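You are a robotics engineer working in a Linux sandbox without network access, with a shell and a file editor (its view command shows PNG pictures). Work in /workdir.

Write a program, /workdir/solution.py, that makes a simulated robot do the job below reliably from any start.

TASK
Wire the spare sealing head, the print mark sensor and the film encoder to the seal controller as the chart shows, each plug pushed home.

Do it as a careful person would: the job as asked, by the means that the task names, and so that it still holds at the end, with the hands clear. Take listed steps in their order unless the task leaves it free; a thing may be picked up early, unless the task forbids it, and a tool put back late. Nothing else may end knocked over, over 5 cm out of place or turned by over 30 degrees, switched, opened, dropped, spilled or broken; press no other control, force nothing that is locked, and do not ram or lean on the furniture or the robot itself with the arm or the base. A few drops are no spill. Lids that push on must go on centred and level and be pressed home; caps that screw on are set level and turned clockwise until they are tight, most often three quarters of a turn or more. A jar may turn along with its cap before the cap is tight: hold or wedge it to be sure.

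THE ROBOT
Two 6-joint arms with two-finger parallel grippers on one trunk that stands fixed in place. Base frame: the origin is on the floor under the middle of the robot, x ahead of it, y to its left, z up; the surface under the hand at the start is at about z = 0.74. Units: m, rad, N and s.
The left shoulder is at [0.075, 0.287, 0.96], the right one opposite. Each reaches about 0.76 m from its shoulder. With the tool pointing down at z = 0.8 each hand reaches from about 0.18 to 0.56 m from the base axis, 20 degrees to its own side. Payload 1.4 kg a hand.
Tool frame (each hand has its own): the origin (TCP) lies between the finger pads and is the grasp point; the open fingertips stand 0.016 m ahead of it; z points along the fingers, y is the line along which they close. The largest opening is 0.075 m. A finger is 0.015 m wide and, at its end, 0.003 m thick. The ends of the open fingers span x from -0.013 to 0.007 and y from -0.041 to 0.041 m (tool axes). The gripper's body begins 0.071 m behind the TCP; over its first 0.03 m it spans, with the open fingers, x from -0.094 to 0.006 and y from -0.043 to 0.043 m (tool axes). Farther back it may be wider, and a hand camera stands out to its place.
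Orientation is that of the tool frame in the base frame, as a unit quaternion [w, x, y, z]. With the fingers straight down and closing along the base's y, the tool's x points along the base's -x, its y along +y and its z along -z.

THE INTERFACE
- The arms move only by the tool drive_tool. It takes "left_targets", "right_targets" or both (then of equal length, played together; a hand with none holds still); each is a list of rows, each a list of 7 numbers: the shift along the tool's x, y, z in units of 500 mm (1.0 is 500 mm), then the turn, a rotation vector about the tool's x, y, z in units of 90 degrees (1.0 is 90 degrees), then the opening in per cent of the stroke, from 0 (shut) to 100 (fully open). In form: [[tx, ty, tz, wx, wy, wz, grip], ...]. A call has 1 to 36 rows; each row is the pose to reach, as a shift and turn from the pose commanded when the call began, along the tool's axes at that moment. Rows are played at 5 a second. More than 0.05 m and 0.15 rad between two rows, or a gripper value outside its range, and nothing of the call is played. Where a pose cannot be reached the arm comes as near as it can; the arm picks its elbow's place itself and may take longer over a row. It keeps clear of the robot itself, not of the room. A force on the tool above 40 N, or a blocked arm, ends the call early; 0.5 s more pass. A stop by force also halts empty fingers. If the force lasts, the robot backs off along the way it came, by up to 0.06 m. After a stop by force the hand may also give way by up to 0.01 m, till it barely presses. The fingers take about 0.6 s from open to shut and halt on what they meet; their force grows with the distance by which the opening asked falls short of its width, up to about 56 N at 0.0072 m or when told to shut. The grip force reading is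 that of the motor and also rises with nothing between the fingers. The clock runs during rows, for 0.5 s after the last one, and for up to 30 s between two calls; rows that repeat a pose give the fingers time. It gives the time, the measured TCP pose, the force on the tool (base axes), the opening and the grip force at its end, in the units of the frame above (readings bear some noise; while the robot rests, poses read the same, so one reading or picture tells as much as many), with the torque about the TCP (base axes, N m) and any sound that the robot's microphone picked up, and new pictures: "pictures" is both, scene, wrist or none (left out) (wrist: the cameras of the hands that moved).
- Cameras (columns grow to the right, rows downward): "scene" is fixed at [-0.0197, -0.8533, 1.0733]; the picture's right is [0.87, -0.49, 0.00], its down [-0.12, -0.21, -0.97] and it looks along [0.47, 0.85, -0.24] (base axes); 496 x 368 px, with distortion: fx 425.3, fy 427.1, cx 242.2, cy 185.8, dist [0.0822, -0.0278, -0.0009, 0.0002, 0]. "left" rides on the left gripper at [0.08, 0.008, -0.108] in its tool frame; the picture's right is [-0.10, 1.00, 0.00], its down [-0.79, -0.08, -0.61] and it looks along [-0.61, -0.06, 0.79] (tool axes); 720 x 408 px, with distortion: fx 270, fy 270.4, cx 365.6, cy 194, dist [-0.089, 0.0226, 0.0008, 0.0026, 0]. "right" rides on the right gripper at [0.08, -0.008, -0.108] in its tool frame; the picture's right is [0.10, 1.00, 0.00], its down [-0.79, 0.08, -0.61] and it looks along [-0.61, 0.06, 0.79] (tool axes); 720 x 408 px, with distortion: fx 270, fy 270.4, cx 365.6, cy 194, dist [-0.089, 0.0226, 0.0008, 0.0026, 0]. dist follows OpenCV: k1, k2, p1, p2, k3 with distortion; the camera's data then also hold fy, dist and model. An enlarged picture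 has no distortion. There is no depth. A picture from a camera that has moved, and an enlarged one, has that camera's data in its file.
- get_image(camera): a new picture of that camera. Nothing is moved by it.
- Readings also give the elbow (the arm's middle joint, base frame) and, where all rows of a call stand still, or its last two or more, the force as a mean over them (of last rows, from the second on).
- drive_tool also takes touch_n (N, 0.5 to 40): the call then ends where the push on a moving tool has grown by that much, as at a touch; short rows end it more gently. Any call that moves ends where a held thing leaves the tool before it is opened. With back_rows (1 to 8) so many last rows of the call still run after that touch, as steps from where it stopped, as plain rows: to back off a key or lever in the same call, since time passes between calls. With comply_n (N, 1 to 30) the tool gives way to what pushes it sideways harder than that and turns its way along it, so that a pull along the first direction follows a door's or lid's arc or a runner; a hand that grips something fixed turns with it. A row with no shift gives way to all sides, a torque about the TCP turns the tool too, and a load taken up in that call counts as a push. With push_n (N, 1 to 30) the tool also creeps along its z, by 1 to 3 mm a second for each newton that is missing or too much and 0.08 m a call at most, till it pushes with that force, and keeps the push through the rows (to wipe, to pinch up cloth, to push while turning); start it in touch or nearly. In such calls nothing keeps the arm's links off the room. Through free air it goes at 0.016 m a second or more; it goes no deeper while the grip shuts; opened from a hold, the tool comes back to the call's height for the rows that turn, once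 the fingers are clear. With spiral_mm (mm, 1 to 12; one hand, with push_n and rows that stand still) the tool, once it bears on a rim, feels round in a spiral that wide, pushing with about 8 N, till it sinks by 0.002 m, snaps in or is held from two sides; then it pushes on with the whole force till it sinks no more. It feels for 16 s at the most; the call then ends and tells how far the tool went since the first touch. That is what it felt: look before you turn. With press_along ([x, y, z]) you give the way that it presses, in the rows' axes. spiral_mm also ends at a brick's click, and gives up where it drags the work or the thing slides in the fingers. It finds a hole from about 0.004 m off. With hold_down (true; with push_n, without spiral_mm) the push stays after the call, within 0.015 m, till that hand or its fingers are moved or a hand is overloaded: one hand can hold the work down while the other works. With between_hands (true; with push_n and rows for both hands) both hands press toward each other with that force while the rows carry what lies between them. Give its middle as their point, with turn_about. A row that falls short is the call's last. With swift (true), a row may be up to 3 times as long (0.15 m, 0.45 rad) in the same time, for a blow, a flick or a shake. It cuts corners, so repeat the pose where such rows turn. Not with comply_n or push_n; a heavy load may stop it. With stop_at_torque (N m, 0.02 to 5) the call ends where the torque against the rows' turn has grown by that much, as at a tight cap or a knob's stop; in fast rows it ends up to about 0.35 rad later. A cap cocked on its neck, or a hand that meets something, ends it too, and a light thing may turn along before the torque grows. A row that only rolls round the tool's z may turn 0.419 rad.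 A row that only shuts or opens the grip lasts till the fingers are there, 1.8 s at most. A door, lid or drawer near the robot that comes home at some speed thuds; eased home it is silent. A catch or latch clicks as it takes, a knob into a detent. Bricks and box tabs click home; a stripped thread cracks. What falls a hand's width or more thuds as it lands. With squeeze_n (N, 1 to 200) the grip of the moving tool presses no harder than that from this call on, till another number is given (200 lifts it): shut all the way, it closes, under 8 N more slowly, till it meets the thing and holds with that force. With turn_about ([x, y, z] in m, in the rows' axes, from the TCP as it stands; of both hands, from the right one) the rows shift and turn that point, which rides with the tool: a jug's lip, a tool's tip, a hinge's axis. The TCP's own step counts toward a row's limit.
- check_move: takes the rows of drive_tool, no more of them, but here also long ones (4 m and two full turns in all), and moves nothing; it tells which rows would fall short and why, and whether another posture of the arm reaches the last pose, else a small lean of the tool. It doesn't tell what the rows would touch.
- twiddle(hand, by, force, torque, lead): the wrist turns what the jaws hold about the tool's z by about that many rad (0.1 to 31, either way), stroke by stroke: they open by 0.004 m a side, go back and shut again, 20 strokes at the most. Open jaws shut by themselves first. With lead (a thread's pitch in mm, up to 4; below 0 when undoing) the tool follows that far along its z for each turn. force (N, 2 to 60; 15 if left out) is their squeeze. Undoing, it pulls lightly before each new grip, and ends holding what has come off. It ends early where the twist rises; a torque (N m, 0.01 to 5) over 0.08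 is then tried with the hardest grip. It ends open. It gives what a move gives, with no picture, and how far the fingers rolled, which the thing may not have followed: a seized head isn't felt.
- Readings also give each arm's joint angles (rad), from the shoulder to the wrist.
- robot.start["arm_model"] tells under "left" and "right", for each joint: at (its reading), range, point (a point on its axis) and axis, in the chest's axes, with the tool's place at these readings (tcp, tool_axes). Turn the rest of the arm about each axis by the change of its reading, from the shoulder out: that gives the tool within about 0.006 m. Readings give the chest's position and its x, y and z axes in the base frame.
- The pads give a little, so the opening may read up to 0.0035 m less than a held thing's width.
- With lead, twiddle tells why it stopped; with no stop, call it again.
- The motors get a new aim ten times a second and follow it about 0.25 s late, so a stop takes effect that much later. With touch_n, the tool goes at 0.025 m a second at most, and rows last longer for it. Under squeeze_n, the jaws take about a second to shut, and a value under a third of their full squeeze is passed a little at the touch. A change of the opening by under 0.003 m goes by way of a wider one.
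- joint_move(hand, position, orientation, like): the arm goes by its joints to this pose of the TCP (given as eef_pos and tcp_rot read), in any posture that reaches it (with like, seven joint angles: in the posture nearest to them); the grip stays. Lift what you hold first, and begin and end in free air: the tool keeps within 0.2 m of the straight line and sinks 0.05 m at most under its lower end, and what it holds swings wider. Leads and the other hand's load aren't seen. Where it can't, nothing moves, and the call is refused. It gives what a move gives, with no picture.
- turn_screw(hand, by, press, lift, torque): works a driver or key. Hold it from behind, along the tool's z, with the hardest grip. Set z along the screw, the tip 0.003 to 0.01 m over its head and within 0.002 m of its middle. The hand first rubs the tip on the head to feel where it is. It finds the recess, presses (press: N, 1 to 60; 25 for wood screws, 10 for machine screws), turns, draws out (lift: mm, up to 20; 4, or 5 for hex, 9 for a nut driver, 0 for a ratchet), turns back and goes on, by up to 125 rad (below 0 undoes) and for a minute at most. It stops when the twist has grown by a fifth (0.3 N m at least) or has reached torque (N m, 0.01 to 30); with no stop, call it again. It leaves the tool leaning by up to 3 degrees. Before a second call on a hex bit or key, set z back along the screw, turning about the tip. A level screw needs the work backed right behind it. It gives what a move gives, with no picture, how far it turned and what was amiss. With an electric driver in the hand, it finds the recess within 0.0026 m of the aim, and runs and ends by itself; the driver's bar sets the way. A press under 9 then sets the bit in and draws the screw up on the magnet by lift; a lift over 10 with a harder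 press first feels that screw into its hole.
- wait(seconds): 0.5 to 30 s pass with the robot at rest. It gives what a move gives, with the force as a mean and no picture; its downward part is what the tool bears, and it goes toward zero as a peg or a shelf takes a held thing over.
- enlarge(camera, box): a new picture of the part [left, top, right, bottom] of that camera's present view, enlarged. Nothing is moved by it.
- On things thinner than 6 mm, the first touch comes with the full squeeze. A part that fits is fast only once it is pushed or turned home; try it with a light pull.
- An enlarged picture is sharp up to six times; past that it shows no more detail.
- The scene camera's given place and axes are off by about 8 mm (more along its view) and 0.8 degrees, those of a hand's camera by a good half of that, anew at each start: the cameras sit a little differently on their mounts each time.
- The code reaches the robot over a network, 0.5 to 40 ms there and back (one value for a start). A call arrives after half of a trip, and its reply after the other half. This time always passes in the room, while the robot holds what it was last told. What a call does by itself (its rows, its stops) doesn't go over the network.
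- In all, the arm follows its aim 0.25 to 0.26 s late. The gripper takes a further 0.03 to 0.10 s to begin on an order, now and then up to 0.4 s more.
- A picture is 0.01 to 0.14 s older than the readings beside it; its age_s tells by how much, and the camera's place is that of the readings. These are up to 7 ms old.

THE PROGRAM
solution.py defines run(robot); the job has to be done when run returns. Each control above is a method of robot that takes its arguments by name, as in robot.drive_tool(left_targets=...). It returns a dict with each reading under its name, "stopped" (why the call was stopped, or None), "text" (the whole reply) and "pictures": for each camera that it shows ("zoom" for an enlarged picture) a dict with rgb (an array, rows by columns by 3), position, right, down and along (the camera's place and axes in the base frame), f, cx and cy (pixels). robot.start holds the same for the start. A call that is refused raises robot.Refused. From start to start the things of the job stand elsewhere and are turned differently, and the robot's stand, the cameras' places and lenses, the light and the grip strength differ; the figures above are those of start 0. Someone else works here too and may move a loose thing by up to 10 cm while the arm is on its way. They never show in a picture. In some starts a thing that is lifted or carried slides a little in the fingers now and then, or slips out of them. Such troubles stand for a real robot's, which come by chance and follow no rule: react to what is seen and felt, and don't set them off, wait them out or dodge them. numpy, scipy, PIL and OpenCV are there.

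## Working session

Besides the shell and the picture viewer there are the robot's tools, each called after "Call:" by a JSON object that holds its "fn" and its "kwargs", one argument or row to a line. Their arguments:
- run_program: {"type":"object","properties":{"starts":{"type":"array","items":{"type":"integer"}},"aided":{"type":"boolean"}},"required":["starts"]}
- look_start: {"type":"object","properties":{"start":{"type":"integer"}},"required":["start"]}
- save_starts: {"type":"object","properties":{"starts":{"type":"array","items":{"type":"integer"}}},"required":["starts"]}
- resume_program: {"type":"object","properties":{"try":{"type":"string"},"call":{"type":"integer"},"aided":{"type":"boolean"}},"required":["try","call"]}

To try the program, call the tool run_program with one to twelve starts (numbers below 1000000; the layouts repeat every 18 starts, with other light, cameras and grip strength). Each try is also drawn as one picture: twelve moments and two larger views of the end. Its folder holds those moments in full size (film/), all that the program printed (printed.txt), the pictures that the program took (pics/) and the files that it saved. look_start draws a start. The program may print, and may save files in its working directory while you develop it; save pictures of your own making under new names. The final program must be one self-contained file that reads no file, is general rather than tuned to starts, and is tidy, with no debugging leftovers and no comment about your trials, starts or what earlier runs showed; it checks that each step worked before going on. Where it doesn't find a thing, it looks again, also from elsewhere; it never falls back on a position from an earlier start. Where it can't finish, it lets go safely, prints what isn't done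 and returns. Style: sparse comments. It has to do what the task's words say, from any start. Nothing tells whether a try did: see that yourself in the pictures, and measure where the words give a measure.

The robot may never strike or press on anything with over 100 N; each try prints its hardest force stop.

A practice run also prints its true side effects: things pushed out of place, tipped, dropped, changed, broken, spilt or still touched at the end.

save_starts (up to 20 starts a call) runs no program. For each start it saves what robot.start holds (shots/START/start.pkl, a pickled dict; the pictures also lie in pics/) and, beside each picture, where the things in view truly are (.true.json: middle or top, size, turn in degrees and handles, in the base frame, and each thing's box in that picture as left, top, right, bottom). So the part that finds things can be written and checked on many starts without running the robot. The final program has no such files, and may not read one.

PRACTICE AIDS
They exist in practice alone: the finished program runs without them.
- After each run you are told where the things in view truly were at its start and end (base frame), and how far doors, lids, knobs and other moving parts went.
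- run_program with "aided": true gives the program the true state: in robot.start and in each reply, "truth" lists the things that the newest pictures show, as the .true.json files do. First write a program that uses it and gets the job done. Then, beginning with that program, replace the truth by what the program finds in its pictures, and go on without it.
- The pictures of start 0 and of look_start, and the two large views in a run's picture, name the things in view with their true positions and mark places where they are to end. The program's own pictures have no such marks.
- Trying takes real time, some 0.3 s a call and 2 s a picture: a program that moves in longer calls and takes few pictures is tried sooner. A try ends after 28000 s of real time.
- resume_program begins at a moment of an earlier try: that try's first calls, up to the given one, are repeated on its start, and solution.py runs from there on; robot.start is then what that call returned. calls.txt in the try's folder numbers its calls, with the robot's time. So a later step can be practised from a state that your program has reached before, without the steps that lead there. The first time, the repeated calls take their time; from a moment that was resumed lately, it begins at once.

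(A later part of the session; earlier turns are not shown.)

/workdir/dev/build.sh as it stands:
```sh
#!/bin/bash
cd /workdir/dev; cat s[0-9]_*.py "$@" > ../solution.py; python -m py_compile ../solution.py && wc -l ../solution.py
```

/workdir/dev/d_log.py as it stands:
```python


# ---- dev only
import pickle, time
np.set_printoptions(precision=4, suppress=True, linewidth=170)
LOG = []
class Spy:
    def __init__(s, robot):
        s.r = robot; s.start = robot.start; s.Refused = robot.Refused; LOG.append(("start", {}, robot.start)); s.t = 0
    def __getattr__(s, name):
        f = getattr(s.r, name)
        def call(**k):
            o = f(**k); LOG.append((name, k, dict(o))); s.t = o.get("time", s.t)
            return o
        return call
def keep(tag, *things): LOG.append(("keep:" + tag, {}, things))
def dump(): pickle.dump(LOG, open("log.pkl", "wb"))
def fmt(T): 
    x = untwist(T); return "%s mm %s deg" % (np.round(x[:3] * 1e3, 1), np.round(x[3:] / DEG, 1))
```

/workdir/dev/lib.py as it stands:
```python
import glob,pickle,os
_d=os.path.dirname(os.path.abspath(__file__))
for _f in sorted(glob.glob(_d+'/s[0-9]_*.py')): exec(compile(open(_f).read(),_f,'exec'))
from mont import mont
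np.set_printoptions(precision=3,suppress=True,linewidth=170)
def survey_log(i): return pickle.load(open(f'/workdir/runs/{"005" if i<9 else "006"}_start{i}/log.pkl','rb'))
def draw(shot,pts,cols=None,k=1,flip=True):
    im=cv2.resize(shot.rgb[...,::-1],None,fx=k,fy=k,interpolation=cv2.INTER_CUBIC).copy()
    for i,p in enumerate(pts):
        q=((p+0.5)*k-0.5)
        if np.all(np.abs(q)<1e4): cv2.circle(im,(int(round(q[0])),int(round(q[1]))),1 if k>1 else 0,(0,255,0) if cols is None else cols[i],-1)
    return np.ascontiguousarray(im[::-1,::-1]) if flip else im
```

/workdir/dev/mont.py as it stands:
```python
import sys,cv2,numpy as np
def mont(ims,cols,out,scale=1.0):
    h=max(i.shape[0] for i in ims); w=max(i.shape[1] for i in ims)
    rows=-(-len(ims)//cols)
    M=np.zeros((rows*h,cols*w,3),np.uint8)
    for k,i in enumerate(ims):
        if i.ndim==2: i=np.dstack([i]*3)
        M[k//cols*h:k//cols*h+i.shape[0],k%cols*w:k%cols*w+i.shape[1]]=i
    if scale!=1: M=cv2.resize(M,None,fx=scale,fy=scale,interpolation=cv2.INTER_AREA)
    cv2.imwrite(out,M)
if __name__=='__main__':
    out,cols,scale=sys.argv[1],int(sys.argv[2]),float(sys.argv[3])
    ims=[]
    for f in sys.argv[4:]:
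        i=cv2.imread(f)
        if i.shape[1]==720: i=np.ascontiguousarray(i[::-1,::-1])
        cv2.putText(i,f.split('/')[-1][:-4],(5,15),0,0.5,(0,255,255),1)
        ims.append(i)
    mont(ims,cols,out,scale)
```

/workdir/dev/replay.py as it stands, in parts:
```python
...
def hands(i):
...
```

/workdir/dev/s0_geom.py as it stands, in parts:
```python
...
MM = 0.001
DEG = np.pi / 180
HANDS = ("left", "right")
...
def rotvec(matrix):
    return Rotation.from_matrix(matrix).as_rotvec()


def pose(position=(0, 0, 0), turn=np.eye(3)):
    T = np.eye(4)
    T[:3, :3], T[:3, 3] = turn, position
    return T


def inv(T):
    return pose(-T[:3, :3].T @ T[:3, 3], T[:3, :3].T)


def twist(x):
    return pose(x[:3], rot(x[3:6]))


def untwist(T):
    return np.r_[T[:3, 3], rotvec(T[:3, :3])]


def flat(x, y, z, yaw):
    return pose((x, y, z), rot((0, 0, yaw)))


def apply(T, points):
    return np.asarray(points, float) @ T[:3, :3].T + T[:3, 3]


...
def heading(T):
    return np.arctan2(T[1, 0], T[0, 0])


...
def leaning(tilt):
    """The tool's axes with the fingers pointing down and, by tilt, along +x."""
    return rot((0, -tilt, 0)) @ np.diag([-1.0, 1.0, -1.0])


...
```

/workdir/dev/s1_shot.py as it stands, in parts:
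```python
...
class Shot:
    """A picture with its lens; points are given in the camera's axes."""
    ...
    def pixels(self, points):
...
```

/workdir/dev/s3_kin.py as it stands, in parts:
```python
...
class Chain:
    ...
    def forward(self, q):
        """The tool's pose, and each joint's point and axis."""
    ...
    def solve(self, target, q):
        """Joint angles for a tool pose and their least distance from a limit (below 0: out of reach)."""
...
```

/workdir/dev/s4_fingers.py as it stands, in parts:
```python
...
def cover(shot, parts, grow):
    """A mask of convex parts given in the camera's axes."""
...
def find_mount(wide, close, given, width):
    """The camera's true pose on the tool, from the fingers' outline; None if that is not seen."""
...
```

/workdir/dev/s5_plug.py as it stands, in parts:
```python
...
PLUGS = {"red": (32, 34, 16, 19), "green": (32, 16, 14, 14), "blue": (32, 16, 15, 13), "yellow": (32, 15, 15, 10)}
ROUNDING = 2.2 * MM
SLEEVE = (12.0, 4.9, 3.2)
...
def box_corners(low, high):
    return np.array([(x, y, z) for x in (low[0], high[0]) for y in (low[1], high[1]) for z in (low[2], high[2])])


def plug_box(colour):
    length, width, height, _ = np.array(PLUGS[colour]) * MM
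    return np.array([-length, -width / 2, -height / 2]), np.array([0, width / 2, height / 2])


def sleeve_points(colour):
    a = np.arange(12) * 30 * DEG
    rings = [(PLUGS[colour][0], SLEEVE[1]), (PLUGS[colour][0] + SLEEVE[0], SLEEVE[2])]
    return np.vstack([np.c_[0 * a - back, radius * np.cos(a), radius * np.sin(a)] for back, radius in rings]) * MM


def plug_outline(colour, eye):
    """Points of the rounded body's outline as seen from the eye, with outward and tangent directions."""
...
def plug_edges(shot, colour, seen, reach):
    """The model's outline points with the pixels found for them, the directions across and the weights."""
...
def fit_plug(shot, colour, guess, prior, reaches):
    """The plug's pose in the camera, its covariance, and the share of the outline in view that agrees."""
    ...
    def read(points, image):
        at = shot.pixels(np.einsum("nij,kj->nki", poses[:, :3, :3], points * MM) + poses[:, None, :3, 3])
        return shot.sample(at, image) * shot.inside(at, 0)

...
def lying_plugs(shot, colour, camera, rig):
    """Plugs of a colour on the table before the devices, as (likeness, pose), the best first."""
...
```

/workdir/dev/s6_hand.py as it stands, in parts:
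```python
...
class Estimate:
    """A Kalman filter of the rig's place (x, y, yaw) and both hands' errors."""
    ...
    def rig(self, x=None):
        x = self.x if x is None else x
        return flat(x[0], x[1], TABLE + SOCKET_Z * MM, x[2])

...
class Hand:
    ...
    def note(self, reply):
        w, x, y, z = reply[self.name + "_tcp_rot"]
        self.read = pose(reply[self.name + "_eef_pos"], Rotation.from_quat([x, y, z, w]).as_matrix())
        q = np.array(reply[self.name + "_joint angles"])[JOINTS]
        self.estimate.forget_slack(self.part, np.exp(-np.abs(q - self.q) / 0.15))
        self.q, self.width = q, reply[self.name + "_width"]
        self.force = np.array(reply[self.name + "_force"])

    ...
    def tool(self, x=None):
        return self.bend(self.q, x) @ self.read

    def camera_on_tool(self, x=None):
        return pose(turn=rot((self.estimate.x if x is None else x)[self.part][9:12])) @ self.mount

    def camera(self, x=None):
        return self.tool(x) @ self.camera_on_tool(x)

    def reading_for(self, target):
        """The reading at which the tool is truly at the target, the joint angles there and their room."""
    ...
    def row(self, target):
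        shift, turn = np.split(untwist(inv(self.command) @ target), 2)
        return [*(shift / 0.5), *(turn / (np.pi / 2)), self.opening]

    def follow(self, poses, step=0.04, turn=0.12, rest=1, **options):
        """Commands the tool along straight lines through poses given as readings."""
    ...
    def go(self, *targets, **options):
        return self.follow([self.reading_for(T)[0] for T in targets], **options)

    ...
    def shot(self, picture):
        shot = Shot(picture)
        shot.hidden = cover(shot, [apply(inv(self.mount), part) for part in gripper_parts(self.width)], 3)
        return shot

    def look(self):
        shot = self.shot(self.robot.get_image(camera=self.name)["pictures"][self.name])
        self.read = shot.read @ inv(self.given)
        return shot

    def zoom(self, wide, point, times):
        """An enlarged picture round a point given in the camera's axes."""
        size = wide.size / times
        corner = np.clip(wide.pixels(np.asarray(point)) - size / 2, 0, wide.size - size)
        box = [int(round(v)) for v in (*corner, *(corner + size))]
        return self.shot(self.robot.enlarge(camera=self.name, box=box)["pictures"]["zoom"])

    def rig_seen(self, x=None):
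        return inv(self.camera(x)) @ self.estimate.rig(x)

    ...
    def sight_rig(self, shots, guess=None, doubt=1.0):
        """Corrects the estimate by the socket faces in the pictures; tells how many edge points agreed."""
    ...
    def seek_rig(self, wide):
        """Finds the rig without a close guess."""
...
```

```bash
cd /workdir; head -36 runs/007_start0/printed.txt | cut -c1-130
```

```text
q0 [ 18.  21. 127.   3.  99.  15.]
  0 3.5 [  5. -13.  -8.  17.   1.  10.] [ -5.  13.   8. -17.  -1. -10.] [ -6.  11.   8. -17.  -3.  -9.] [-0.1 -0.3  0.8]
  0 4.2 [  5. -13.  -8.  17.   1.  10.] [ -5.  13.   8. -17.  -1. -10.] [ -6.  11.   8. -17.  -3.  -9.] [-0.6  0.4 -0.1]
  1 4.9 [  7. -10.  -6.  16.   3.  10.] [ -3.   6.  10. -10.   3.  -4.] [-3.  6.  8. -6.  4. -2.] [-0.2  0.   0.6]
  2 5.6 [ 11. -10.   5.  14.   7.  16.] [-3.  2.  3. -2.  5. -4.] [-2.  2.  4. -2.  5. -5.] [ 0.1  0.3 -0.1]
  3 6.3 [ 12. -11.   8.  17.  14.  16.] [ 0. -1.  4.  1.  4.  2.] [-1. -1.  4.  0.  4.  1.] [ 2.4  0.2 -1.2]
  4 7.0 [ 14. -11.   8.  26.  17.  23.] [ 2. -5.  8. -2.  7.  1.] [ 3. -4.  7. -2.  9.  0.] [ 1.8 -0.4 -0.6]
  5 7.7 [ 21. -17.  15.  31.  29.  32.] [-1. -3.  5. -1.  1. -2.] [-1. -4.  4. -0. -0. -3.] [ 0.9 -0.4 -1.3]
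  6 8.4 [ 21. -22.  24.  31.  29.  32.] [ 3. -2.  0.  5.  7.  4.] [ 2. -2.  0.  5.  6.  2.] [ 0.6 -0.4  0.3]
  7 9.2 [ 26. -29.  31.  40.  38.  41.] [ 2.  1. -3.  2.  4.  1.] [ 2. -1. -0. -1.  4.  0.] [ 0.3  0.  -0.4]
  8 9.9 [ 32. -32.  36.  45.  45.  50.] [ 0. -0. -4.  3.  3. -2.] [ 1.  0. -4.  4.  1. -2.] [ 0.5 -0.1 -0.1]
  7 10.7 [ 28. -32.  36.  40.  42.  46.] [ 0.  4. -8.  2. -0. -4.] [ 1.  4. -8.  3.  0. -3.] [0.6 0.8 0.4]
  6 11.4 [ 30. -31.  27.  40.  43.  48.] [ -6.   7.  -3.  -4.  -7. -12.] [ -5.   7.  -4.  -4.  -6. -10.] [-1.5  0.3  0. ]
  5 12.2 [ 25. -27.  20.  38.  31.  36.] [-5.  7.  0. -8. -1. -6.] [-3.  7. -1. -9. -1. -7.] [-0.9  0.3  0.8]
  4 12.9 [ 21. -24.  17.  26.  28.  27.] [-5.  8. -1. -2. -4. -3.] [-3.  8. -3.  1. -2. -3.] [-0.8 -0.2  0.2]
  3 13.6 [ 21. -15.  12.  24.  28.  27.] [ -9.   3.   0.  -6. -10.  -9.] [-8.  3. -2. -6. -9. -8.] [-0.6 -0.3 -0.2]
  2 14.3 [ 11. -11.  10.  16.  12.  15.] [-3.  3. -2. -4. -0. -3.] [-2.  3. -2. -4. -1. -2.] [-0.8 -0.8 -0.3]
  1 15.0 [  9. -10.  10.   7.  12.  15.] [-5.  6. -6. -1. -6. -9.] [-4.  6. -5. -3. -7. -8.] [-1.3  0.4  0.5]
  0 15.7 [ 7. -3.  3. -2.  7.  4.] [-7.  3. -3.  2. -7. -4.] [-6.  2. -2.  1. -5. -4.] [ 1.3 -0.7 -0.3]
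 -1 16.4 [ 2. -1. -2.  0.  5.  1.] [ -6.   5.  -2.  -6. -11.  -7.] [-5.  4. -1. -7. -9. -6.] [-0.6 -0.1  0.1]
 -2 17.1 [ -5.   3.  -4. -11.  -9.  -6.] [-3.  5. -4. -1. -3. -6.] [-2.  5. -4. -4. -3. -4.] [-0.8  0.5  0.1]
 -3 17.8 [ -5.  10.  -9. -18. -13. -13.] [-7.  2. -3. -0. -5. -5.] [-6.  3. -4.  1. -8. -5.] [-1.   0.2  0.3]
 -4 18.5 [ -9.  16. -16. -18. -14. -15.] [ -7.  -0.   0.  -6. -10.  -9.] [ -8.  -2.   2.  -7. -12. -10.] [-0.5  0.8 -0.7]
 -5 19.2 [-16.  16. -16. -23. -28. -24.] [-4.  4. -4. -7. -2. -6.] [-4.  2. -2. -8. -2. -5.] [-0.6  0.4  0.3]
 -6 19.9 [-19.  18. -18. -32. -34. -32.] [-5.  6. -6. -4. -2. -4.] [-4.  6. -6. -3. -1. -2.] [-0.4 -0.3  0.1]
 -5 20.6 [-16.  18. -18. -32. -28. -24.] [-4.  2. -2.  2. -2. -6.] [-3.  2. -1.  1.  1. -4.] [ 0.9 -0.8 -0.5]
 -4 21.4 [-16.  16. -18. -26. -30. -25.] [ 0. -0.  2.  2.  6.  1.] [ 1. -3.  3.  4.  5.  1.] [-0.2 -0.4 -0.2]
 -3 22.1 [-14.  16. -13. -23. -27. -18.] [ 2. -4.  1.  5.  9.  0.] [ 1. -5. -0.  7.  6.  0.] [ 0.   0.2 -1. ]
 -2 22.8 [ -9.  13.  -9. -14. -13. -13.] [ 1. -5.  1.  2.  1.  1.] [ 2. -5.  2.  2.  2.  3.] [ 0.3  0.9 -0.4]
 -1 23.5 [ -7.   4.   1. -14. -13. -11.] [ 3. -0. -5.  8.  7.  5.] [ 4. -2. -4.  8.  8.  8.] [ 0.8 -0.6 -1.6]
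  0 24.2 [-3.  4. -1.  0. -9. -3.] [ 3. -4.  1. -0.  9.  3.] [ 3. -5.  1. -0.  7.  3.] [ 0.1  0.4 -0.2]
  1 24.9 [-2.  1.  6.  0.  1.  6.] [ 6. -5. -2.  6.  5.  0.] [ 5. -4. -3.  6.  3. -1.] [-0.2 -0.3 -1.1]
  2 25.6 [ 7. -6. 12.  5. 12. 10.] [ 1. -2. -4.  7. -0.  2.] [ 2. -2. -4.  8.  0.  4.] [ 1.4 -0.9 -0.3]
  2 26.3 [ 7. -6. 12.  5. 10.  8.] [ 1. -2. -4.  7.  2.  4.] [ 2. -3. -4.  7.  1.  4.] [ 0.8 -0.4 -0.2]
q0 [ 44.  40.  94.  23. 110.  40.]
  0 29.5 [ 2. -5. -3.  6. -5.  3.] [-2.  5.  3. -6.  5. -3.] [-2.  4.  3. -4.  3. -4.] [ 0.4 -0.7 -0.7]
```

```bash
cd /workdir/dev; cat > t13.py <<'E'
from replay import *
import lib
from scipy.optimize import least_squares
L=pickle.load(open('/workdir/runs/004_start0/log.pkl','rb'))
_,est,Hs=hands(0); H=Hs['left']; out=[]
for j,c in enumerate(('blue','yellow','green','red')):
    views=[]
    for k in range(3):
        n=58+6*j+2*k; H.note(L[n][2]); w=H.shot(L[n][2]['pictures']['left']); z=H.shot(L[n+1][2]['pictures']['zoom'])
        ps=lying_plugs(w,c,H.camera(),est.rig()); P=min(ps,key=lambda p:np.linalg.norm(p[1][:3,3]-H.tool()[:3,3]))
        g=inv(H.camera())@P[1]
        g,C,a=fit_plug(w,c,g,np.diag([.005,.005,.003,.05,.05,.1])**2,(4,3,2))
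        g,C,b=fit_plug(z,c,g,np.diag([.005,.005,.005,.1,.1,.1])**2,(6,4,3,2))
        W=H.camera()@g; print(c,'%.2f %.2f %.2f'%(P[0],a,b),W[:3,3],np.round(Rotation.from_matrix(W[:3,:3]).as_euler('xyz')/DEG,1),np.sqrt(np.diag(C))*[1e3,1e3,1e3,57,57,57])
        views.append([z,g])
    d0=np.array([*PLUGS[c][:3],ROUNDING/MM],float); pin=PLUGS[c][3]
    def setd(d): lib.PLUGS[c]=(d[0],d[1],d[2],pin); lib.ROUNDING=d[3]*MM
    d=d0.copy()
    for it in range(4):
        setd(d); E=[plug_edges(z,c,g,3) for z,g in views]; base=[plug_outline(c,inv(g)[:3,3]) for z,g in views]
        def res(x):
            dd=d+np.array([x[0],0,x[1],x[2]]); o=[]
            for k,(z,g) in enumerate(views):
                p,f,a,w=E[k]; n=base[k][1][:,0]; r0=d[3]*MM
                core=p-r0*n; mid=np.array([-d[0]/2*MM,0,0]); core=(core-mid)*((dd[:3]-2*dd[3])/(d[:3]-2*d[3]))+np.array([-dd[0]/2*MM,0,0])
                o.append(np.sum((z.pixels(apply(g@twist(x[3+6*k:9+6*k]*1e-3),core+dd[3]*MM*n))-f)*a,1)*w)
            return np.hstack(o)
        s=least_squares(res,np.zeros(21),loss='cauchy',f_scale=0.3); x=s.x
        d=d+np.array([x[0],0,x[1],x[2]])
        for k in range(3): views[k][1]=views[k][1]@twist(x[3+6*k:9+6*k]*1e-3)
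    print(c,'dims',d,'sd',np.sqrt(np.diag(np.linalg.inv(s.jac.T@s.jac))[:3])*0.3,'rms',np.sqrt(np.mean(np.clip(s.fun,-1,1)**2)))
    setd(d)
    for z,g in views:
        W=g; p,f,a,w=plug_edges(z,c,g,3); q=z.pixels(apply(g,p))
        im=draw(z,np.vstack([q,z.pixels(apply(g,sleeve_points(c))),z.pixels(apply(g,[(pin*MM,y*MM,0) for y in ((-9.5,9.5) if c=='red' else (0,))]))]),[(255,255,255) if x>0 else (0,0,0) for x in w]+[(0,255,255)]*26,2)
        cc=(z.size-1-q.mean(0))*2; out.append(cv2.getRectSubPix(im,(800,480),tuple(cc)))
    setd(d0)
mont(out,3,'../my/m.png',0.7)
E
python t13.py
```

```text
blue 0.84 0.80 0.79 [0.361 0.066 0.743] [-4.2  0.3 81.6] [0.121 0.373 0.801 1.127 1.083 0.508]
blue 0.82 0.79 0.63 [0.363 0.065 0.744] [ 3.4  0.1 82. ] [0.129 0.557 0.461 1.797 0.681 0.841]
blue 0.83 0.69 0.73 [0.362 0.062 0.742] [ 0.2  1.6 81.6] [0.564 0.361 0.736 1.117 0.833 0.419]
blue dims [31.683 16.    14.992  2.868] sd [0.395 0.114 0.351] rms 0.11690001164782761
yellow 0.88 0.80 0.84 [0.45  0.083 0.744] [-4.1 -0.1 88.1] [0.065 0.349 0.758 0.973 1.04  0.526]
yellow 0.77 0.76 0.76 [0.452 0.083 0.745] [10.7 -0.3 88.7] [0.072 0.593 0.497 1.202 0.764 1.074]
yellow 0.80 0.74 0.84 [0.449 0.075 0.742] [-0.1  1.  87.2] [0.6   0.301 0.814 0.791 0.916 0.377]
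yellow dims [31.563 15.    14.814  3.301] sd [0.444 0.126 0.404] rms 0.08108460895085695
green 0.97 0.78 0.83 [0.404 0.294 0.742] [-5.8 -0.4 93.7] [0.067 0.361 0.759 1.163 1.13  0.549]
green 0.84 0.77 0.82 [0.405 0.292 0.742] [ 9.7 -0.1 93.6] [0.061 0.516 0.457 1.024 0.75  0.922]
green 0.89 0.81 0.75 [0.404 0.289 0.739] [-0.6  0.5 93.8] [0.805 0.264 1.156 1.119 1.329 0.415]
green dims [32.484 16.    13.402  2.178] sd [0.366 0.231 0.469] rms 0.2509114935811806
red 0.89 0.85 0.89 [0.306 0.308 0.743] [ 2.5 -0.3 94.5] [0.061 0.139 0.325 0.923 0.502 0.227]
red 0.78 0.88 0.85 [0.305 0.308 0.744] [ 2.  -0.4 94.7] [0.032 0.168 0.174 0.256 0.251 0.156]
red 0.72 0.83 0.77 [0.305 0.305 0.744] [ 0.2 -2.5 94.9] [0.206 0.122 0.304 0.411 0.439 0.269]
red dims [31.886 34.    15.766  3.036] sd [0.061 0.109 0.167] rms 0.1548438257190996
```

View /workdir/my/m.png

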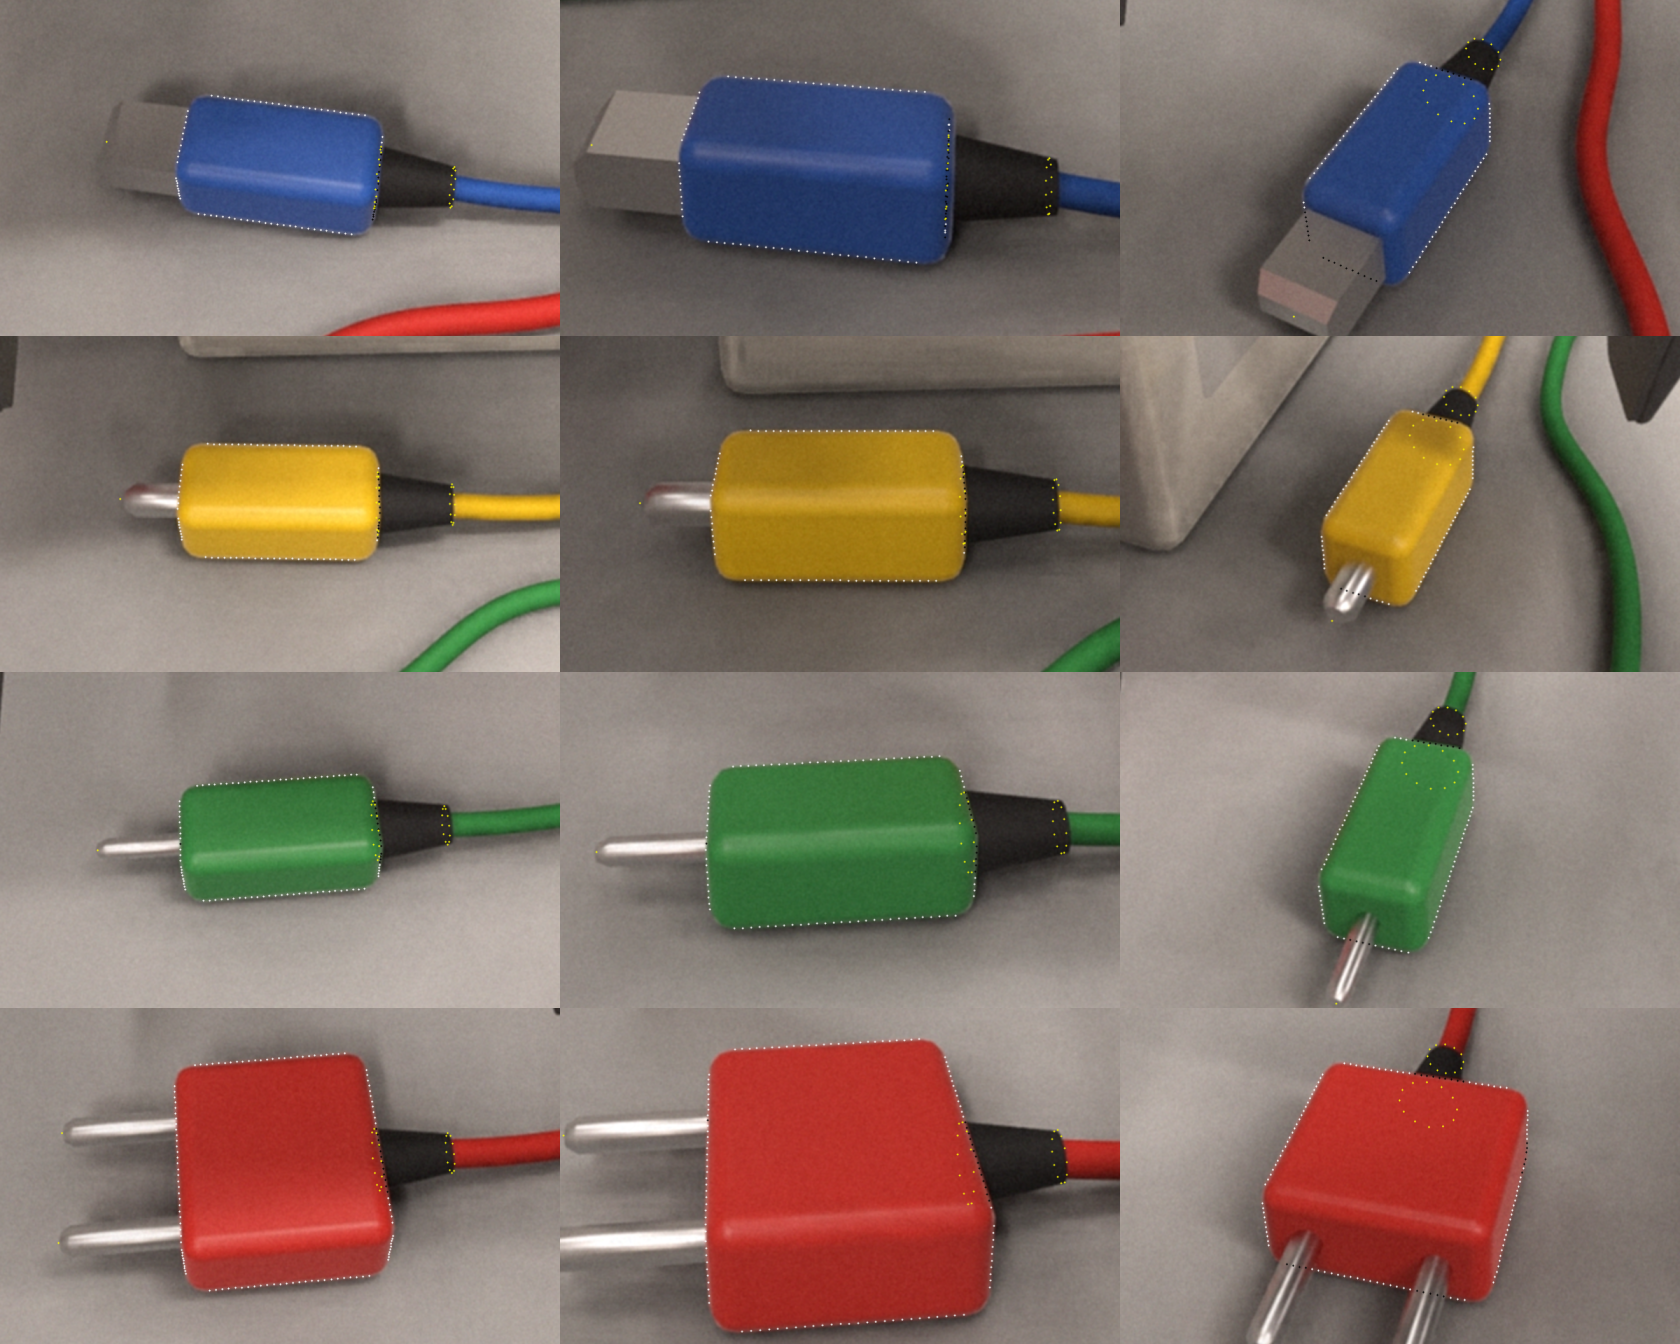

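```bash
cd /workdir/dev; sed -i 's/^ROUNDING = 2.2 \* MM/ROUNDING = 3 * MM/' s5_plug.py
cat > e5.py <<'E'

GRIP = pose((-0.026, 0, 0.011), leaning(30 * DEG))
def both(hands, targets):
    ch = [untwist(inv(h.command) @ T) for h, T in zip(hands, targets)]
    n = int(max(max(np.linalg.norm(c[:3]) / 0.04, np.linalg.norm(c[3:]) / 0.12) for c in ch)) + 1
    rows = {h.name + "_targets": [[float(v) for v in h.row(h.command @ twist(c * min(k / n, 1)))] for k in range(1, n + 2)] for h, c in zip(hands, ch)}
    r = hands[0].robot.drive_tool(**rows)
    for h, T in zip(hands, targets): h.note(r); h.command = T

def prepare(robot):
    est = Estimate(); hands = [Hand(robot, n, est) for n in HANDS]
    W = {h.name: [robot.start["pictures"][h.name]] for h in hands}; Z = {h.name: [] for h in hands}
    for p, t in (((0.36, 0.17, 0.98), -8), ((0.377, 0.13, 0.937), 35)):
        both(hands, [pose(np.multiply(p, (1, h.side, 1)), leaning(t * DEG)) for h in hands])
        for h in hands:
            W[h.name].append(robot.get_image(camera=h.name)["pictures"][h.name])
            Z[h.name].append(robot.enlarge(camera=h.name, box=[245, 100, 485, 236])["pictures"]["zoom"])
    for h in hands:
        w, z = (Shot(dict(P[-1], rgb=np.max([p["rgb"] for p in P], 0))) for P in (W[h.name], Z[h.name]))
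        h.mount = find_mount(w, z, h.given, h.width)
        s = h.look(); ok = h.seek_rig(s)
        n = h.sight_rig([s, h.zoom(s, apply(h.rig_seen(), (0, 0.1 * h.side, 0)), 2)])
        print(h.name, fmt(inv(h.given) @ h.mount), ok, n, est.x[:3])
    return est, hands, W

def see_plug(h, c, P):
    w = h.look(); h.sight_rig([w])
    ps = lying_plugs(w, c, h.camera(), h.estimate.rig())
    P = min(ps, key=lambda p: np.linalg.norm(p[1][:3, 3] - P[:3, 3]))[1]
    g = inv(h.camera()) @ P
    g, C, a = fit_plug(w, c, g, np.diag([.005, .005, .003, .05, .05, .1]) ** 2, (4, 3, 2))
    z = h.zoom(w, apply(g, (-0.016, 0, 0)), 4)
    g, C, b = fit_plug(z, c, g, np.diag([.005, .005, .005, .05, .05, .1]) ** 2, (6, 4, 3, 2))
    P = h.camera() @ g
    print("plug", c, "%.2f %.2f" % (a, b), fmt(P))
    return flat(*P[:3, 3], heading(P))

def run(robot):
    robot = Spy(robot)
    try:
        est, hands, W = prepare(robot)
        h, o = hands
        both(hands, [pose((0.36, 0.17, 0.98), leaning(0)), pose((0.3, -0.35, 0.98), leaning(0))])
        w = h.look(); h.sight_rig([w])
        for c, sy in (("green", 225), ("red", 295)):
            P = max((p[1] for p in lying_plugs(w, c, h.camera(), est.rig())), key=lambda P: P[1, 3])
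            h.opening = (PLUGS[c][1] + 16) / 0.75
            h.go(P @ pose((0, 0, 0.09)) @ GRIP, P @ pose((0, 0, 0.04)) @ GRIP)
            P = see_plug(h, c, P)
            T = P @ GRIP
            h.go(pose((0, 0, 0.018)) @ T)
            P = see_plug(h, c, P); T = P @ GRIP
            h.go(T)
            print("at grip", fmt(inv(T) @ h.tool()), h.force, h.width)
            s = h.look(); h.zoom(s, apply(inv(h.mount), (0, 0, 0.012)), 4)
            h.opening = 0; r = h.follow([h.command], rest=3)
            print("shut", h.width, r["left_grasp_force"], h.force)
            s = h.look(); h.zoom(s, apply(inv(h.mount), (0, 0, 0.012)), 4)
            S = est.rig() @ pose((0, sy * MM, 0))
            h.go(pose((0, 0, 0.06)) @ T, S @ pose((-0.07, 0, 0.03)) @ GRIP)
            for d in (0.04, 0.022):
                S = est.rig() @ pose((0, sy * MM, 0))
                h.go(S @ pose((-d, 0, 0)) @ GRIP)
                s = h.look(); z = h.zoom(s, apply(inv(h.mount), (0, 0, 0.012)), 3); print(h.sight_rig([s, z]), h.force, h.width)
                z = h.zoom(s, apply(inv(h.mount), (0, 0, 0.012)), 6)
                keep("state", est.x.copy(), h.mount, h.q, h.read, h.width)
            h.go(pose((0, 0, 0.06)) @ T, pose((0, 0, 0.002)) @ T); h.opening = 60; h.follow([h.command], rest=2)
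            h.go(pose((0, 0, 0.1)) @ T, pose((0.36, 0.17, 0.98), leaning(0))); w = h.look(); h.sight_rig([w])
    finally:
        dump()
E
./build.sh d_log.py e5.py
```

```text
765 ../solution.py
```

Call:
{"fn": "run_program", "kwargs": {
  "starts": [0],
  "aided": true
}}

```text
start 0: the program ran to its end; ended at 105 s after 66 calls; force stops 0; side effects: none; picture: runs/008_start0/film.png
truly, at the start (base frame, m): green probe lead middle [0.413, 0.049, 0.743]; green plug middle [0.4, 0.276, 0.747], turned 4.0 degrees; green plug middle [0.421, -0.178, 0.747], turned -179.0 degrees; red heater lead middle [0.322, 0.066, 0.744]; red plug middle [0.302, 0.294, 0.748], turned 4.0 degrees; red plug middle [0.376, -0.156, 0.748], turned -157.0 degrees; blue encoder lead middle [0.334, -0.174, 0.743]; blue plug middle [0.352, 0.052, 0.747], turned -9.0 degrees; blue plug middle [0.327, -0.401, 0.747], turned 178.0 degrees; yellow eye lead middle [0.434, -0.159, 0.743]; yellow plug middle [0.442, 0.065, 0.747], turned -2.0 degrees; yellow plug middle [0.424, -0.383, 0.747], turned 176.0 degrees
truly, at the end (base frame, m): green probe lead middle [0.416, 0.052, 0.743]; green plug middle [0.401, 0.279, 0.747], turned -5.0 degrees; green plug middle [0.422, -0.174, 0.747], turned 180.0 degrees; red heater lead middle [0.317, 0.071, 0.744]; red plug middle [0.304, 0.298, 0.748], turned -1.0 degrees; red plug middle [0.373, -0.149, 0.748], turned -160.0 degrees; blue encoder lead middle [0.334, -0.174, 0.743]; blue plug middle [0.352, 0.052, 0.747], turned -8.0 degrees; blue plug middle [0.327, -0.401, 0.747], turned 178.0 degrees; yellow eye lead middle [0.434, -0.159, 0.743]; yellow plug middle [0.442, 0.065, 0.747], turned -2.0 degrees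; yellow plug middle [0.424, -0.383, 0.747], turned 176.0 degrees
left [-1.  -4.1  2.8] mm [0.2 0.2 0. ] deg True 892 [ 0.4783 -0.0685 -0.0389]
right [-1.  -0.6  5.7] mm [0.  0.1 0. ] deg True 1151 [ 0.4858 -0.065  -0.0092]
plug green 0.77 0.70 [405.8 290.2 745.4] mm [-0.3 -0.4 93.7] deg
plug green 0.66 0.38 [405.3 295.1 744.4] mm [ 0.1 -0.2 93.6] deg
at grip [ 1.3  1.  -3. ] mm [ 0.2  0.3 -0.3] deg [-0.3 -0.3  0.6] 0.0324
shut 0.0151 55.5 [-0.3  0.1  0. ]
487 [-1.3 -0.2  0. ] 0.0151
447 [-0.4  0.6 -1.2] 0.0151
plug red 0.74 0.92 [306.6 305.2 745.7] mm [ 0.4  0.  94.3] deg
plug red 0.86 0.80 [306.7 304.8 745.8] mm [ 0.7 -0.1 94.3] deg
at grip [ 0.6  0.3 -2. ] mm [-0.2  0.3  0.1] deg [-0.9 -0.3 -0.6] 0.05
shut 0.0329 56.1 [-0.6  0.3  0.8]
395 [-0.6 -0.4 -0.8] 0.0329
348 [-0.4 -0.4  0.1] 0.0329
```

```bash
cd /workdir/dev; python - <<'E'
from lib import *
L=pickle.load(open('/workdir/runs/008_start0/log.pkl','rb'))
Z=[(k,list(r['pictures'])[0],list(r['pictures'].values())[0]['rgb'][::-1,::-1,::-1]) for k,(n,a,r) in enumerate(L) if n in('enlarge','get_image')]
print([(k,n) for k,n,_ in Z])
sel=[z for z in Z if z[0]>=20]
ims=[]
for k,n,im in sel:
    im=np.ascontiguousarray(im); cv2.putText(im,str(k),(5,20),0,0.7,(0,255,255),2); ims.append(im)
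mont([ims[i] for i in (2,4,6,10,11,12,21,25,26)],3,'../my/m.png',0.8)
E
```

```text
[(2, 'left'), (3, 'zoom'), (4, 'right'), (5, 'zoom'), (7, 'left'), (8, 'zoom'), (9, 'right'), (10, 'zoom'), (11, 'left'), (12, 'zoom'), (13, 'right'), (14, 'zoom'), (16, 'left'), (18, 'left'), (19, 'zoom'), (21, 'left'), (22, 'zoom'), (24, 'left'), (25, 'zoom'), (27, 'left'), (28, 'zoom'), (31, 'left'), (32, 'zoom'), (33, 'zoom'), (36, 'left'), (37, 'zoom'), (38, 'zoom'), (43, 'left'), (45, 'left'), (46, 'zoom'), (48, 'left'), (49, 'zoom'), (51, 'left'), (52, 'zoom'), (54, 'left'), (55, 'zoom'), (58, 'left'), (59, 'zoom'), (60, 'zoom'), (63, 'left'), (64, 'zoom'), (65, 'zoom'), (70, 'left')]
```

View /workdir/my/m.png

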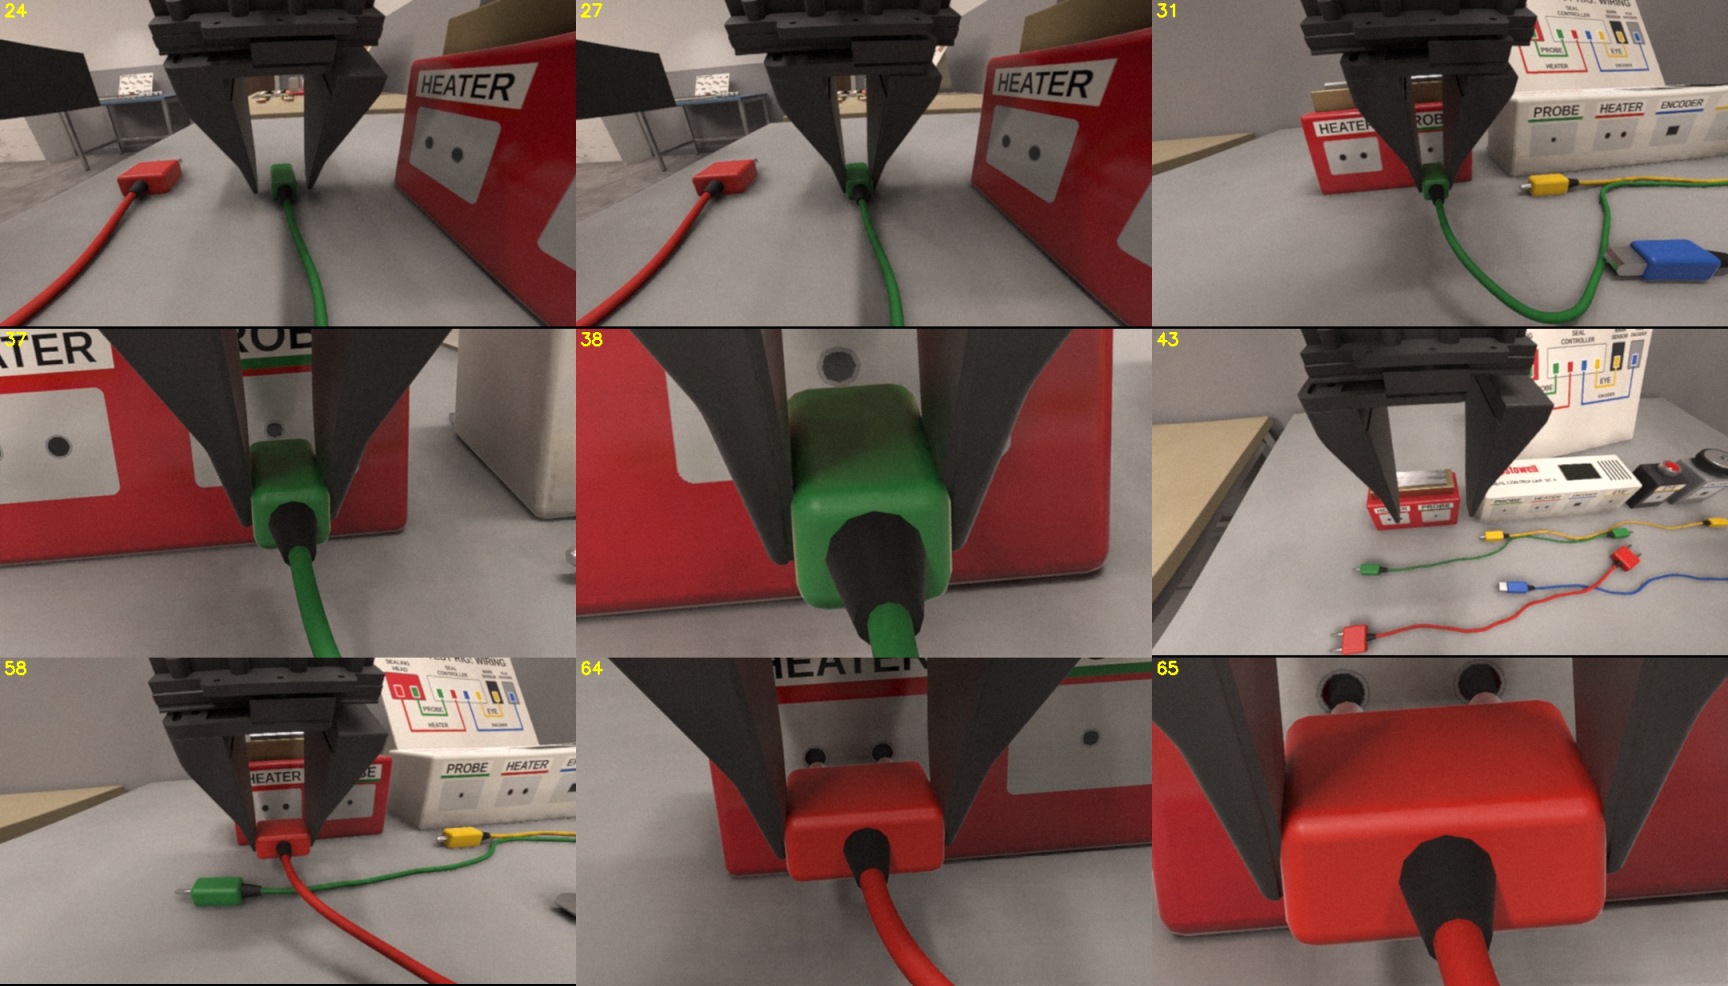

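```bash
cd /workdir/dev; python - <<'E'
s=open('e5.py').read()
open('e_common.py','w').write(s[:s.index('def run(')]+'''
def measure_held(h, c, held, prior, z=None):
    if z is None:
        s = h.look(); z = h.zoom(s, apply(inv(h.mount) @ held, (-0.016, 0, 0)), 4)
    hid = z.hidden; z.hidden = 0 * hid
    g, C, a = fit_plug(z, c, inv(h.mount) @ held, prior, (12, 8, 5, 3, 2))
    z.hidden = hid
    return h.mount @ g, a

def sight(h, c, held, sy, prior=np.diag([.001, .0005, .001, .01, .03, .01]) ** 2):
    s = h.look(); z = h.zoom(s, apply(inv(h.mount) @ held, (-0.005, 0, 0.003)), 3)
    new, a = measure_held(h, c, held, prior, z)
    for k in (s, z): k.hidden |= cover(k, [apply(inv(h.mount) @ new, box_corners(*plug_box(c)))], 3)
    n = h.sight_rig([s, z])
    E = inv(h.estimate.rig() @ pose((0, sy * MM, 0))) @ h.camera() @ inv(h.mount) @ new
    print("   slip", fmt(inv(held) @ new), "%.2f" % a, n, "| tip", np.round(apply(E, (PLUGS[c][3] * MM, 0, 0)) * 1e3, 1), np.round(rotvec(E[:3, :3]) / DEG, 1))
    return new, E

def pick(h, c, P):
    h.opening = (PLUGS[c][1] + 16) / 0.75
    h.go(P @ pose((0, 0, 0.09)) @ GRIP, P @ pose((0, 0, 0.03)) @ GRIP)
    P = see_plug(h, c, P); T = P @ GRIP
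    h.go(T); held = inv(h.tool()) @ P
    h.opening = 0; r = h.follow([h.command], rest=3)
    h.go(pose((0, 0, 0.06)) @ T)
    new, a = measure_held(h, c, held, np.diag([.003, .002, .003, .02, .1, .02]) ** 2)
    print("held", h.width, a, fmt(GRIP @ new))
    return new
''')
E
cat > e6.py <<'E'

def run(robot):
    robot = Spy(robot)
    try:
        est, hands, W = prepare(robot)
        h, o = hands
        both(hands, [pose((0.36, 0.17, 0.98), leaning(0)), pose((0.3, -0.35, 0.98), leaning(0))])
        w = h.look(); h.sight_rig([w])
        for c, sy in (("green", 225), ("red", 295)):
            P = max((p[1] for p in lying_plugs(w, c, h.camera(), est.rig())), key=lambda P: P[1, 3])
            held = pick(h, c, P); pin = PLUGS[c][3] * MM
            S = lambda: est.rig() @ pose((0, sy * MM, 0))
            at = lambda d: S() @ pose((-d, 0, 0)) @ inv(held) @ h.mount @ inv(h.camera_on_tool())
            h.go(pose((-0.03, 0, 0.03)) @ at(pin + 0.015), at(pin + 0.015))
            held, E = sight(h, c, held, sy)
            for k in range(5):
                want = h.reading_for(at(pin + max(0.003, 0.009 - 0.003 * k)))[0]
                h.follow([h.command @ inv(h.read) @ want], rest=0)
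                held, E = sight(h, c, held, sy)
                if k >= 2 and np.linalg.norm(apply(E, (pin, 0, 0))[1:]) < 0.0008: break
            way = S()[:3, 0]
            for k in range(16):
                r = h.follow([pose(way * 0.003) @ h.command], rest=1)
                qc = h.chain.solve(h.command, h.q)[0]
                T, p, a = h.chain.forward(h.q); J = np.r_[np.cross(a, T[:3, 3] - p).T, a.T]
                print(k, "c-q", np.round((qc - h.q) * 1e3), "tau", np.round(-J.T @ np.r_[h.force, r["left_ft_torque"]], 2), h.force, r["stopped"] or "", [l for l in r["text"].split("\\n") if "sound" in l or "click" in l])
                held, E = sight(h, c, held, sy)
                if r["stopped"] or h.force[0] < -22: break
            h.follow([h.read], rest=1)
            h.opening = (PLUGS[c][1] + 12) / 0.75; h.follow([h.command], rest=2)
            h.follow([pose((-0.01, 0, 0.04)) @ h.command]); s = h.look(); h.zoom(s, apply(h.rig_seen(), (-0.01, sy * MM, 0)), 4)
            h.go(pose((0.36, 0.17, 0.98), leaning(0))); w = h.look(); h.sight_rig([w])
    finally:
        dump()
E
sed -i 's/split("\\\\n")/split("\\n")/' e6.py
./build.sh d_log.py e_common.py e6.py
```

```text
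794 ../solution.py
```

Call:
{"fn": "run_program", "kwargs": {
  "starts": [0],
  "aided": true
}}

```text
start 0: the program ran to its end; ended at 118 s after 166 calls; force stops 0; side effects: none; picture: runs/009_start0/film.png
truly, at the start (base frame, m): green probe lead middle [0.413, 0.049, 0.743]; green plug middle [0.4, 0.276, 0.747], turned 4.0 degrees; green plug middle [0.421, -0.178, 0.747], turned -179.0 degrees; red heater lead middle [0.322, 0.066, 0.744]; red plug middle [0.302, 0.294, 0.748], turned 4.0 degrees; red plug middle [0.376, -0.156, 0.748], turned -157.0 degrees; blue encoder lead middle [0.334, -0.174, 0.743]; blue plug middle [0.352, 0.052, 0.747], turned -9.0 degrees; blue plug middle [0.327, -0.401, 0.747], turned 178.0 degrees; yellow eye lead middle [0.434, -0.159, 0.743]; yellow plug middle [0.442, 0.065, 0.747], turned -2.0 degrees; yellow plug middle [0.424, -0.383, 0.747], turned 176.0 degrees
truly, at the end (base frame, m): green probe lead middle [0.399, 0.03, 0.748]; green plug middle [0.453, 0.165, 0.777], turned -91.0 degrees; green plug middle [0.422, -0.181, 0.747], turned 179.0 degrees; red heater lead middle [0.352, 0.075, 0.752]; red plug middle [0.456, 0.235, 0.777], turned -90.0 degrees; red plug middle [0.373, -0.146, 0.748], turned -163.0 degrees; blue encoder lead middle [0.334, -0.174, 0.743]; blue plug middle [0.352, 0.052, 0.747], turned -8.0 degrees; blue plug middle [0.327, -0.401, 0.747], turned 178.0 degrees; yellow eye lead middle [0.434, -0.159, 0.743]; yellow plug middle [0.442, 0.065, 0.747], turned -2.0 degrees; yellow plug middle [0.424, -0.383, 0.747], turned 176.0 degrees
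.3]  []
   slip [ 1.6  0.2 -0.8] mm [0.2 1.5 0.1] deg 0.48 295 | tip [ 7.   0.1 -0.8] [ 0.2 -0.  -0.1]
4 c-q [ -6.   8.  -8. -23.   5.  -6.] tau [-0.51  0.27 -0.45 -0.32  0.18 -0.03] [-2.5 -0.9  1.6]  []
   slip [ 0.  0. -0.] mm [0.  0.  0.1] deg 0.46 289 | tip [ 7.6  0.  -0.9] [ 0.3  0.6 -0. ]
5 c-q [ -5.  12. -12. -30.   5.  -6.] tau [-0.45  0.18 -1.08 -0.71  0.17 -0.06] [-4.4 -0.5  2.2]  []
   slip [-1.6 -0.2  0.5] mm [-0.   1.  -0.1] deg 0.47 295 | tip [ 6.6 -0.2 -0.7] [ 0.3  1.9 -0.1]
6 c-q [ -6.  18. -15. -36.   9.  -4.] tau [-0.32  0.6  -0.8  -0.62  0.11 -0.03] [-4.4 -0.1  3.3]  []
   slip [-0.3  0.   0.1] mm [ 0.1 -0.  -0. ] deg 0.47 294 | tip [ 6.9 -0.2 -0.6] [ 0.3  2.2 -0.2]
7 c-q [ -6.  15. -10. -42.   8.  -5.] tau [-0.35  0.7  -0.39 -0.41  0.13 -0.08] [-3.2 -0.5  3.1]  []
   slip [-0.  0. -0.] mm [0.  0.2 0. ] deg 0.48 293 | tip [10.4 -0.2 -0.7] [ 0.3  2.5 -0.1]
8 c-q [ -5.  18. -10. -47.   9.  -7.] tau [-0.23  0.83 -1.06 -0.87  0.12 -0.06] [-5.8  0.3  4.5]  []
   slip [-0. -0.  0.] mm [-0.  -0.1 -0.1] deg 0.45 286 | tip [12.4 -0.3 -0.7] [ 0.3  2.7 -0.2]
9 c-q [ -5.  20. -10. -62.  11.  -6.] tau [-0.33  1.35 -0.85 -0.83  0.08 -0.02] [-6.4  0.2  5.9]  []
   slip [ 1.1  0.2 -0.3] mm [ 0.1 -0.6  0.2] deg 0.39 287 | tip [13.4  0.  -0.8] [ 0.3  2.7 -0. ]
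10 c-q [ -6.  25. -12. -73.  11.  -8.] tau [-0.77  1.3  -1.62 -1.31  0.32 -0.1 ] [-9.2 -0.5  6.7]  []
   slip [ 0.8  0.1 -0.2] mm [ 0.1 -0.5  0. ] deg 0.45 290 | tip [14.3  0.1 -1. ] [ 0.5  2.7 -0. ]
11 c-q [ -7.  29. -14. -84.  12.  -9.] tau [-0.17  1.92 -1.08 -1.09  0.03 -0.02] [-8.6  1.   8. ]  []
   slip [ 0. -0.  0.] mm [-0.1  0.  -0. ] deg 0.45 293 | tip [14.3  0.1 -1.1] [ 0.4  3.4 -0. ]
12 c-q [ -8.  31. -14. -97.  11. -10.] tau [-0.87  2.21 -1.14 -1.25  0.32 -0.08] [-9.8 -0.6  9.2]  []
   slip [ 0.1 -0.   0.2] mm [-0.2 -0.4 -0.1] deg 0.43 288 | tip [14.4  0.  -1.2] [ 0.3  3.6 -0.1]
13 c-q [ -10.   34.  -17. -107.   12.  -12.] tau [-0.61  1.99 -1.59 -1.51  0.23 -0.06] [-10.7   0.2   9. ]  []
   slip [0.4 0.1 0.1] mm [-0.  -0.8  0. ] deg 0.43 290 | tip [14.7  0.1 -1.2] [ 0.3  3.3 -0.1]
14 c-q [ -11.   38.  -17. -120.   12.  -13.] tau [-0.46  2.56 -1.19 -1.42  0.1  -0.05] [-10.6   0.5  10.4]  []
   slip [-0.4 -0.   0.4] mm [-0.1 -0.4  0.1] deg 0.42 287 | tip [14.4  0.1 -1.2] [ 0.3  3.5 -0. ]
15 c-q [ -11.   39.  -16. -133.   13.  -12.] tau [-0.36  2.32 -1.61 -1.69  0.1  -0.04] [-11.4   0.9  10.2]  []
   slip [0.3 0.  0.2] mm [ 0.  -0.7 -0. ] deg 0.48 285 | tip [14.6  0.2 -1.3] [ 0.4  3.5 -0.1]
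```

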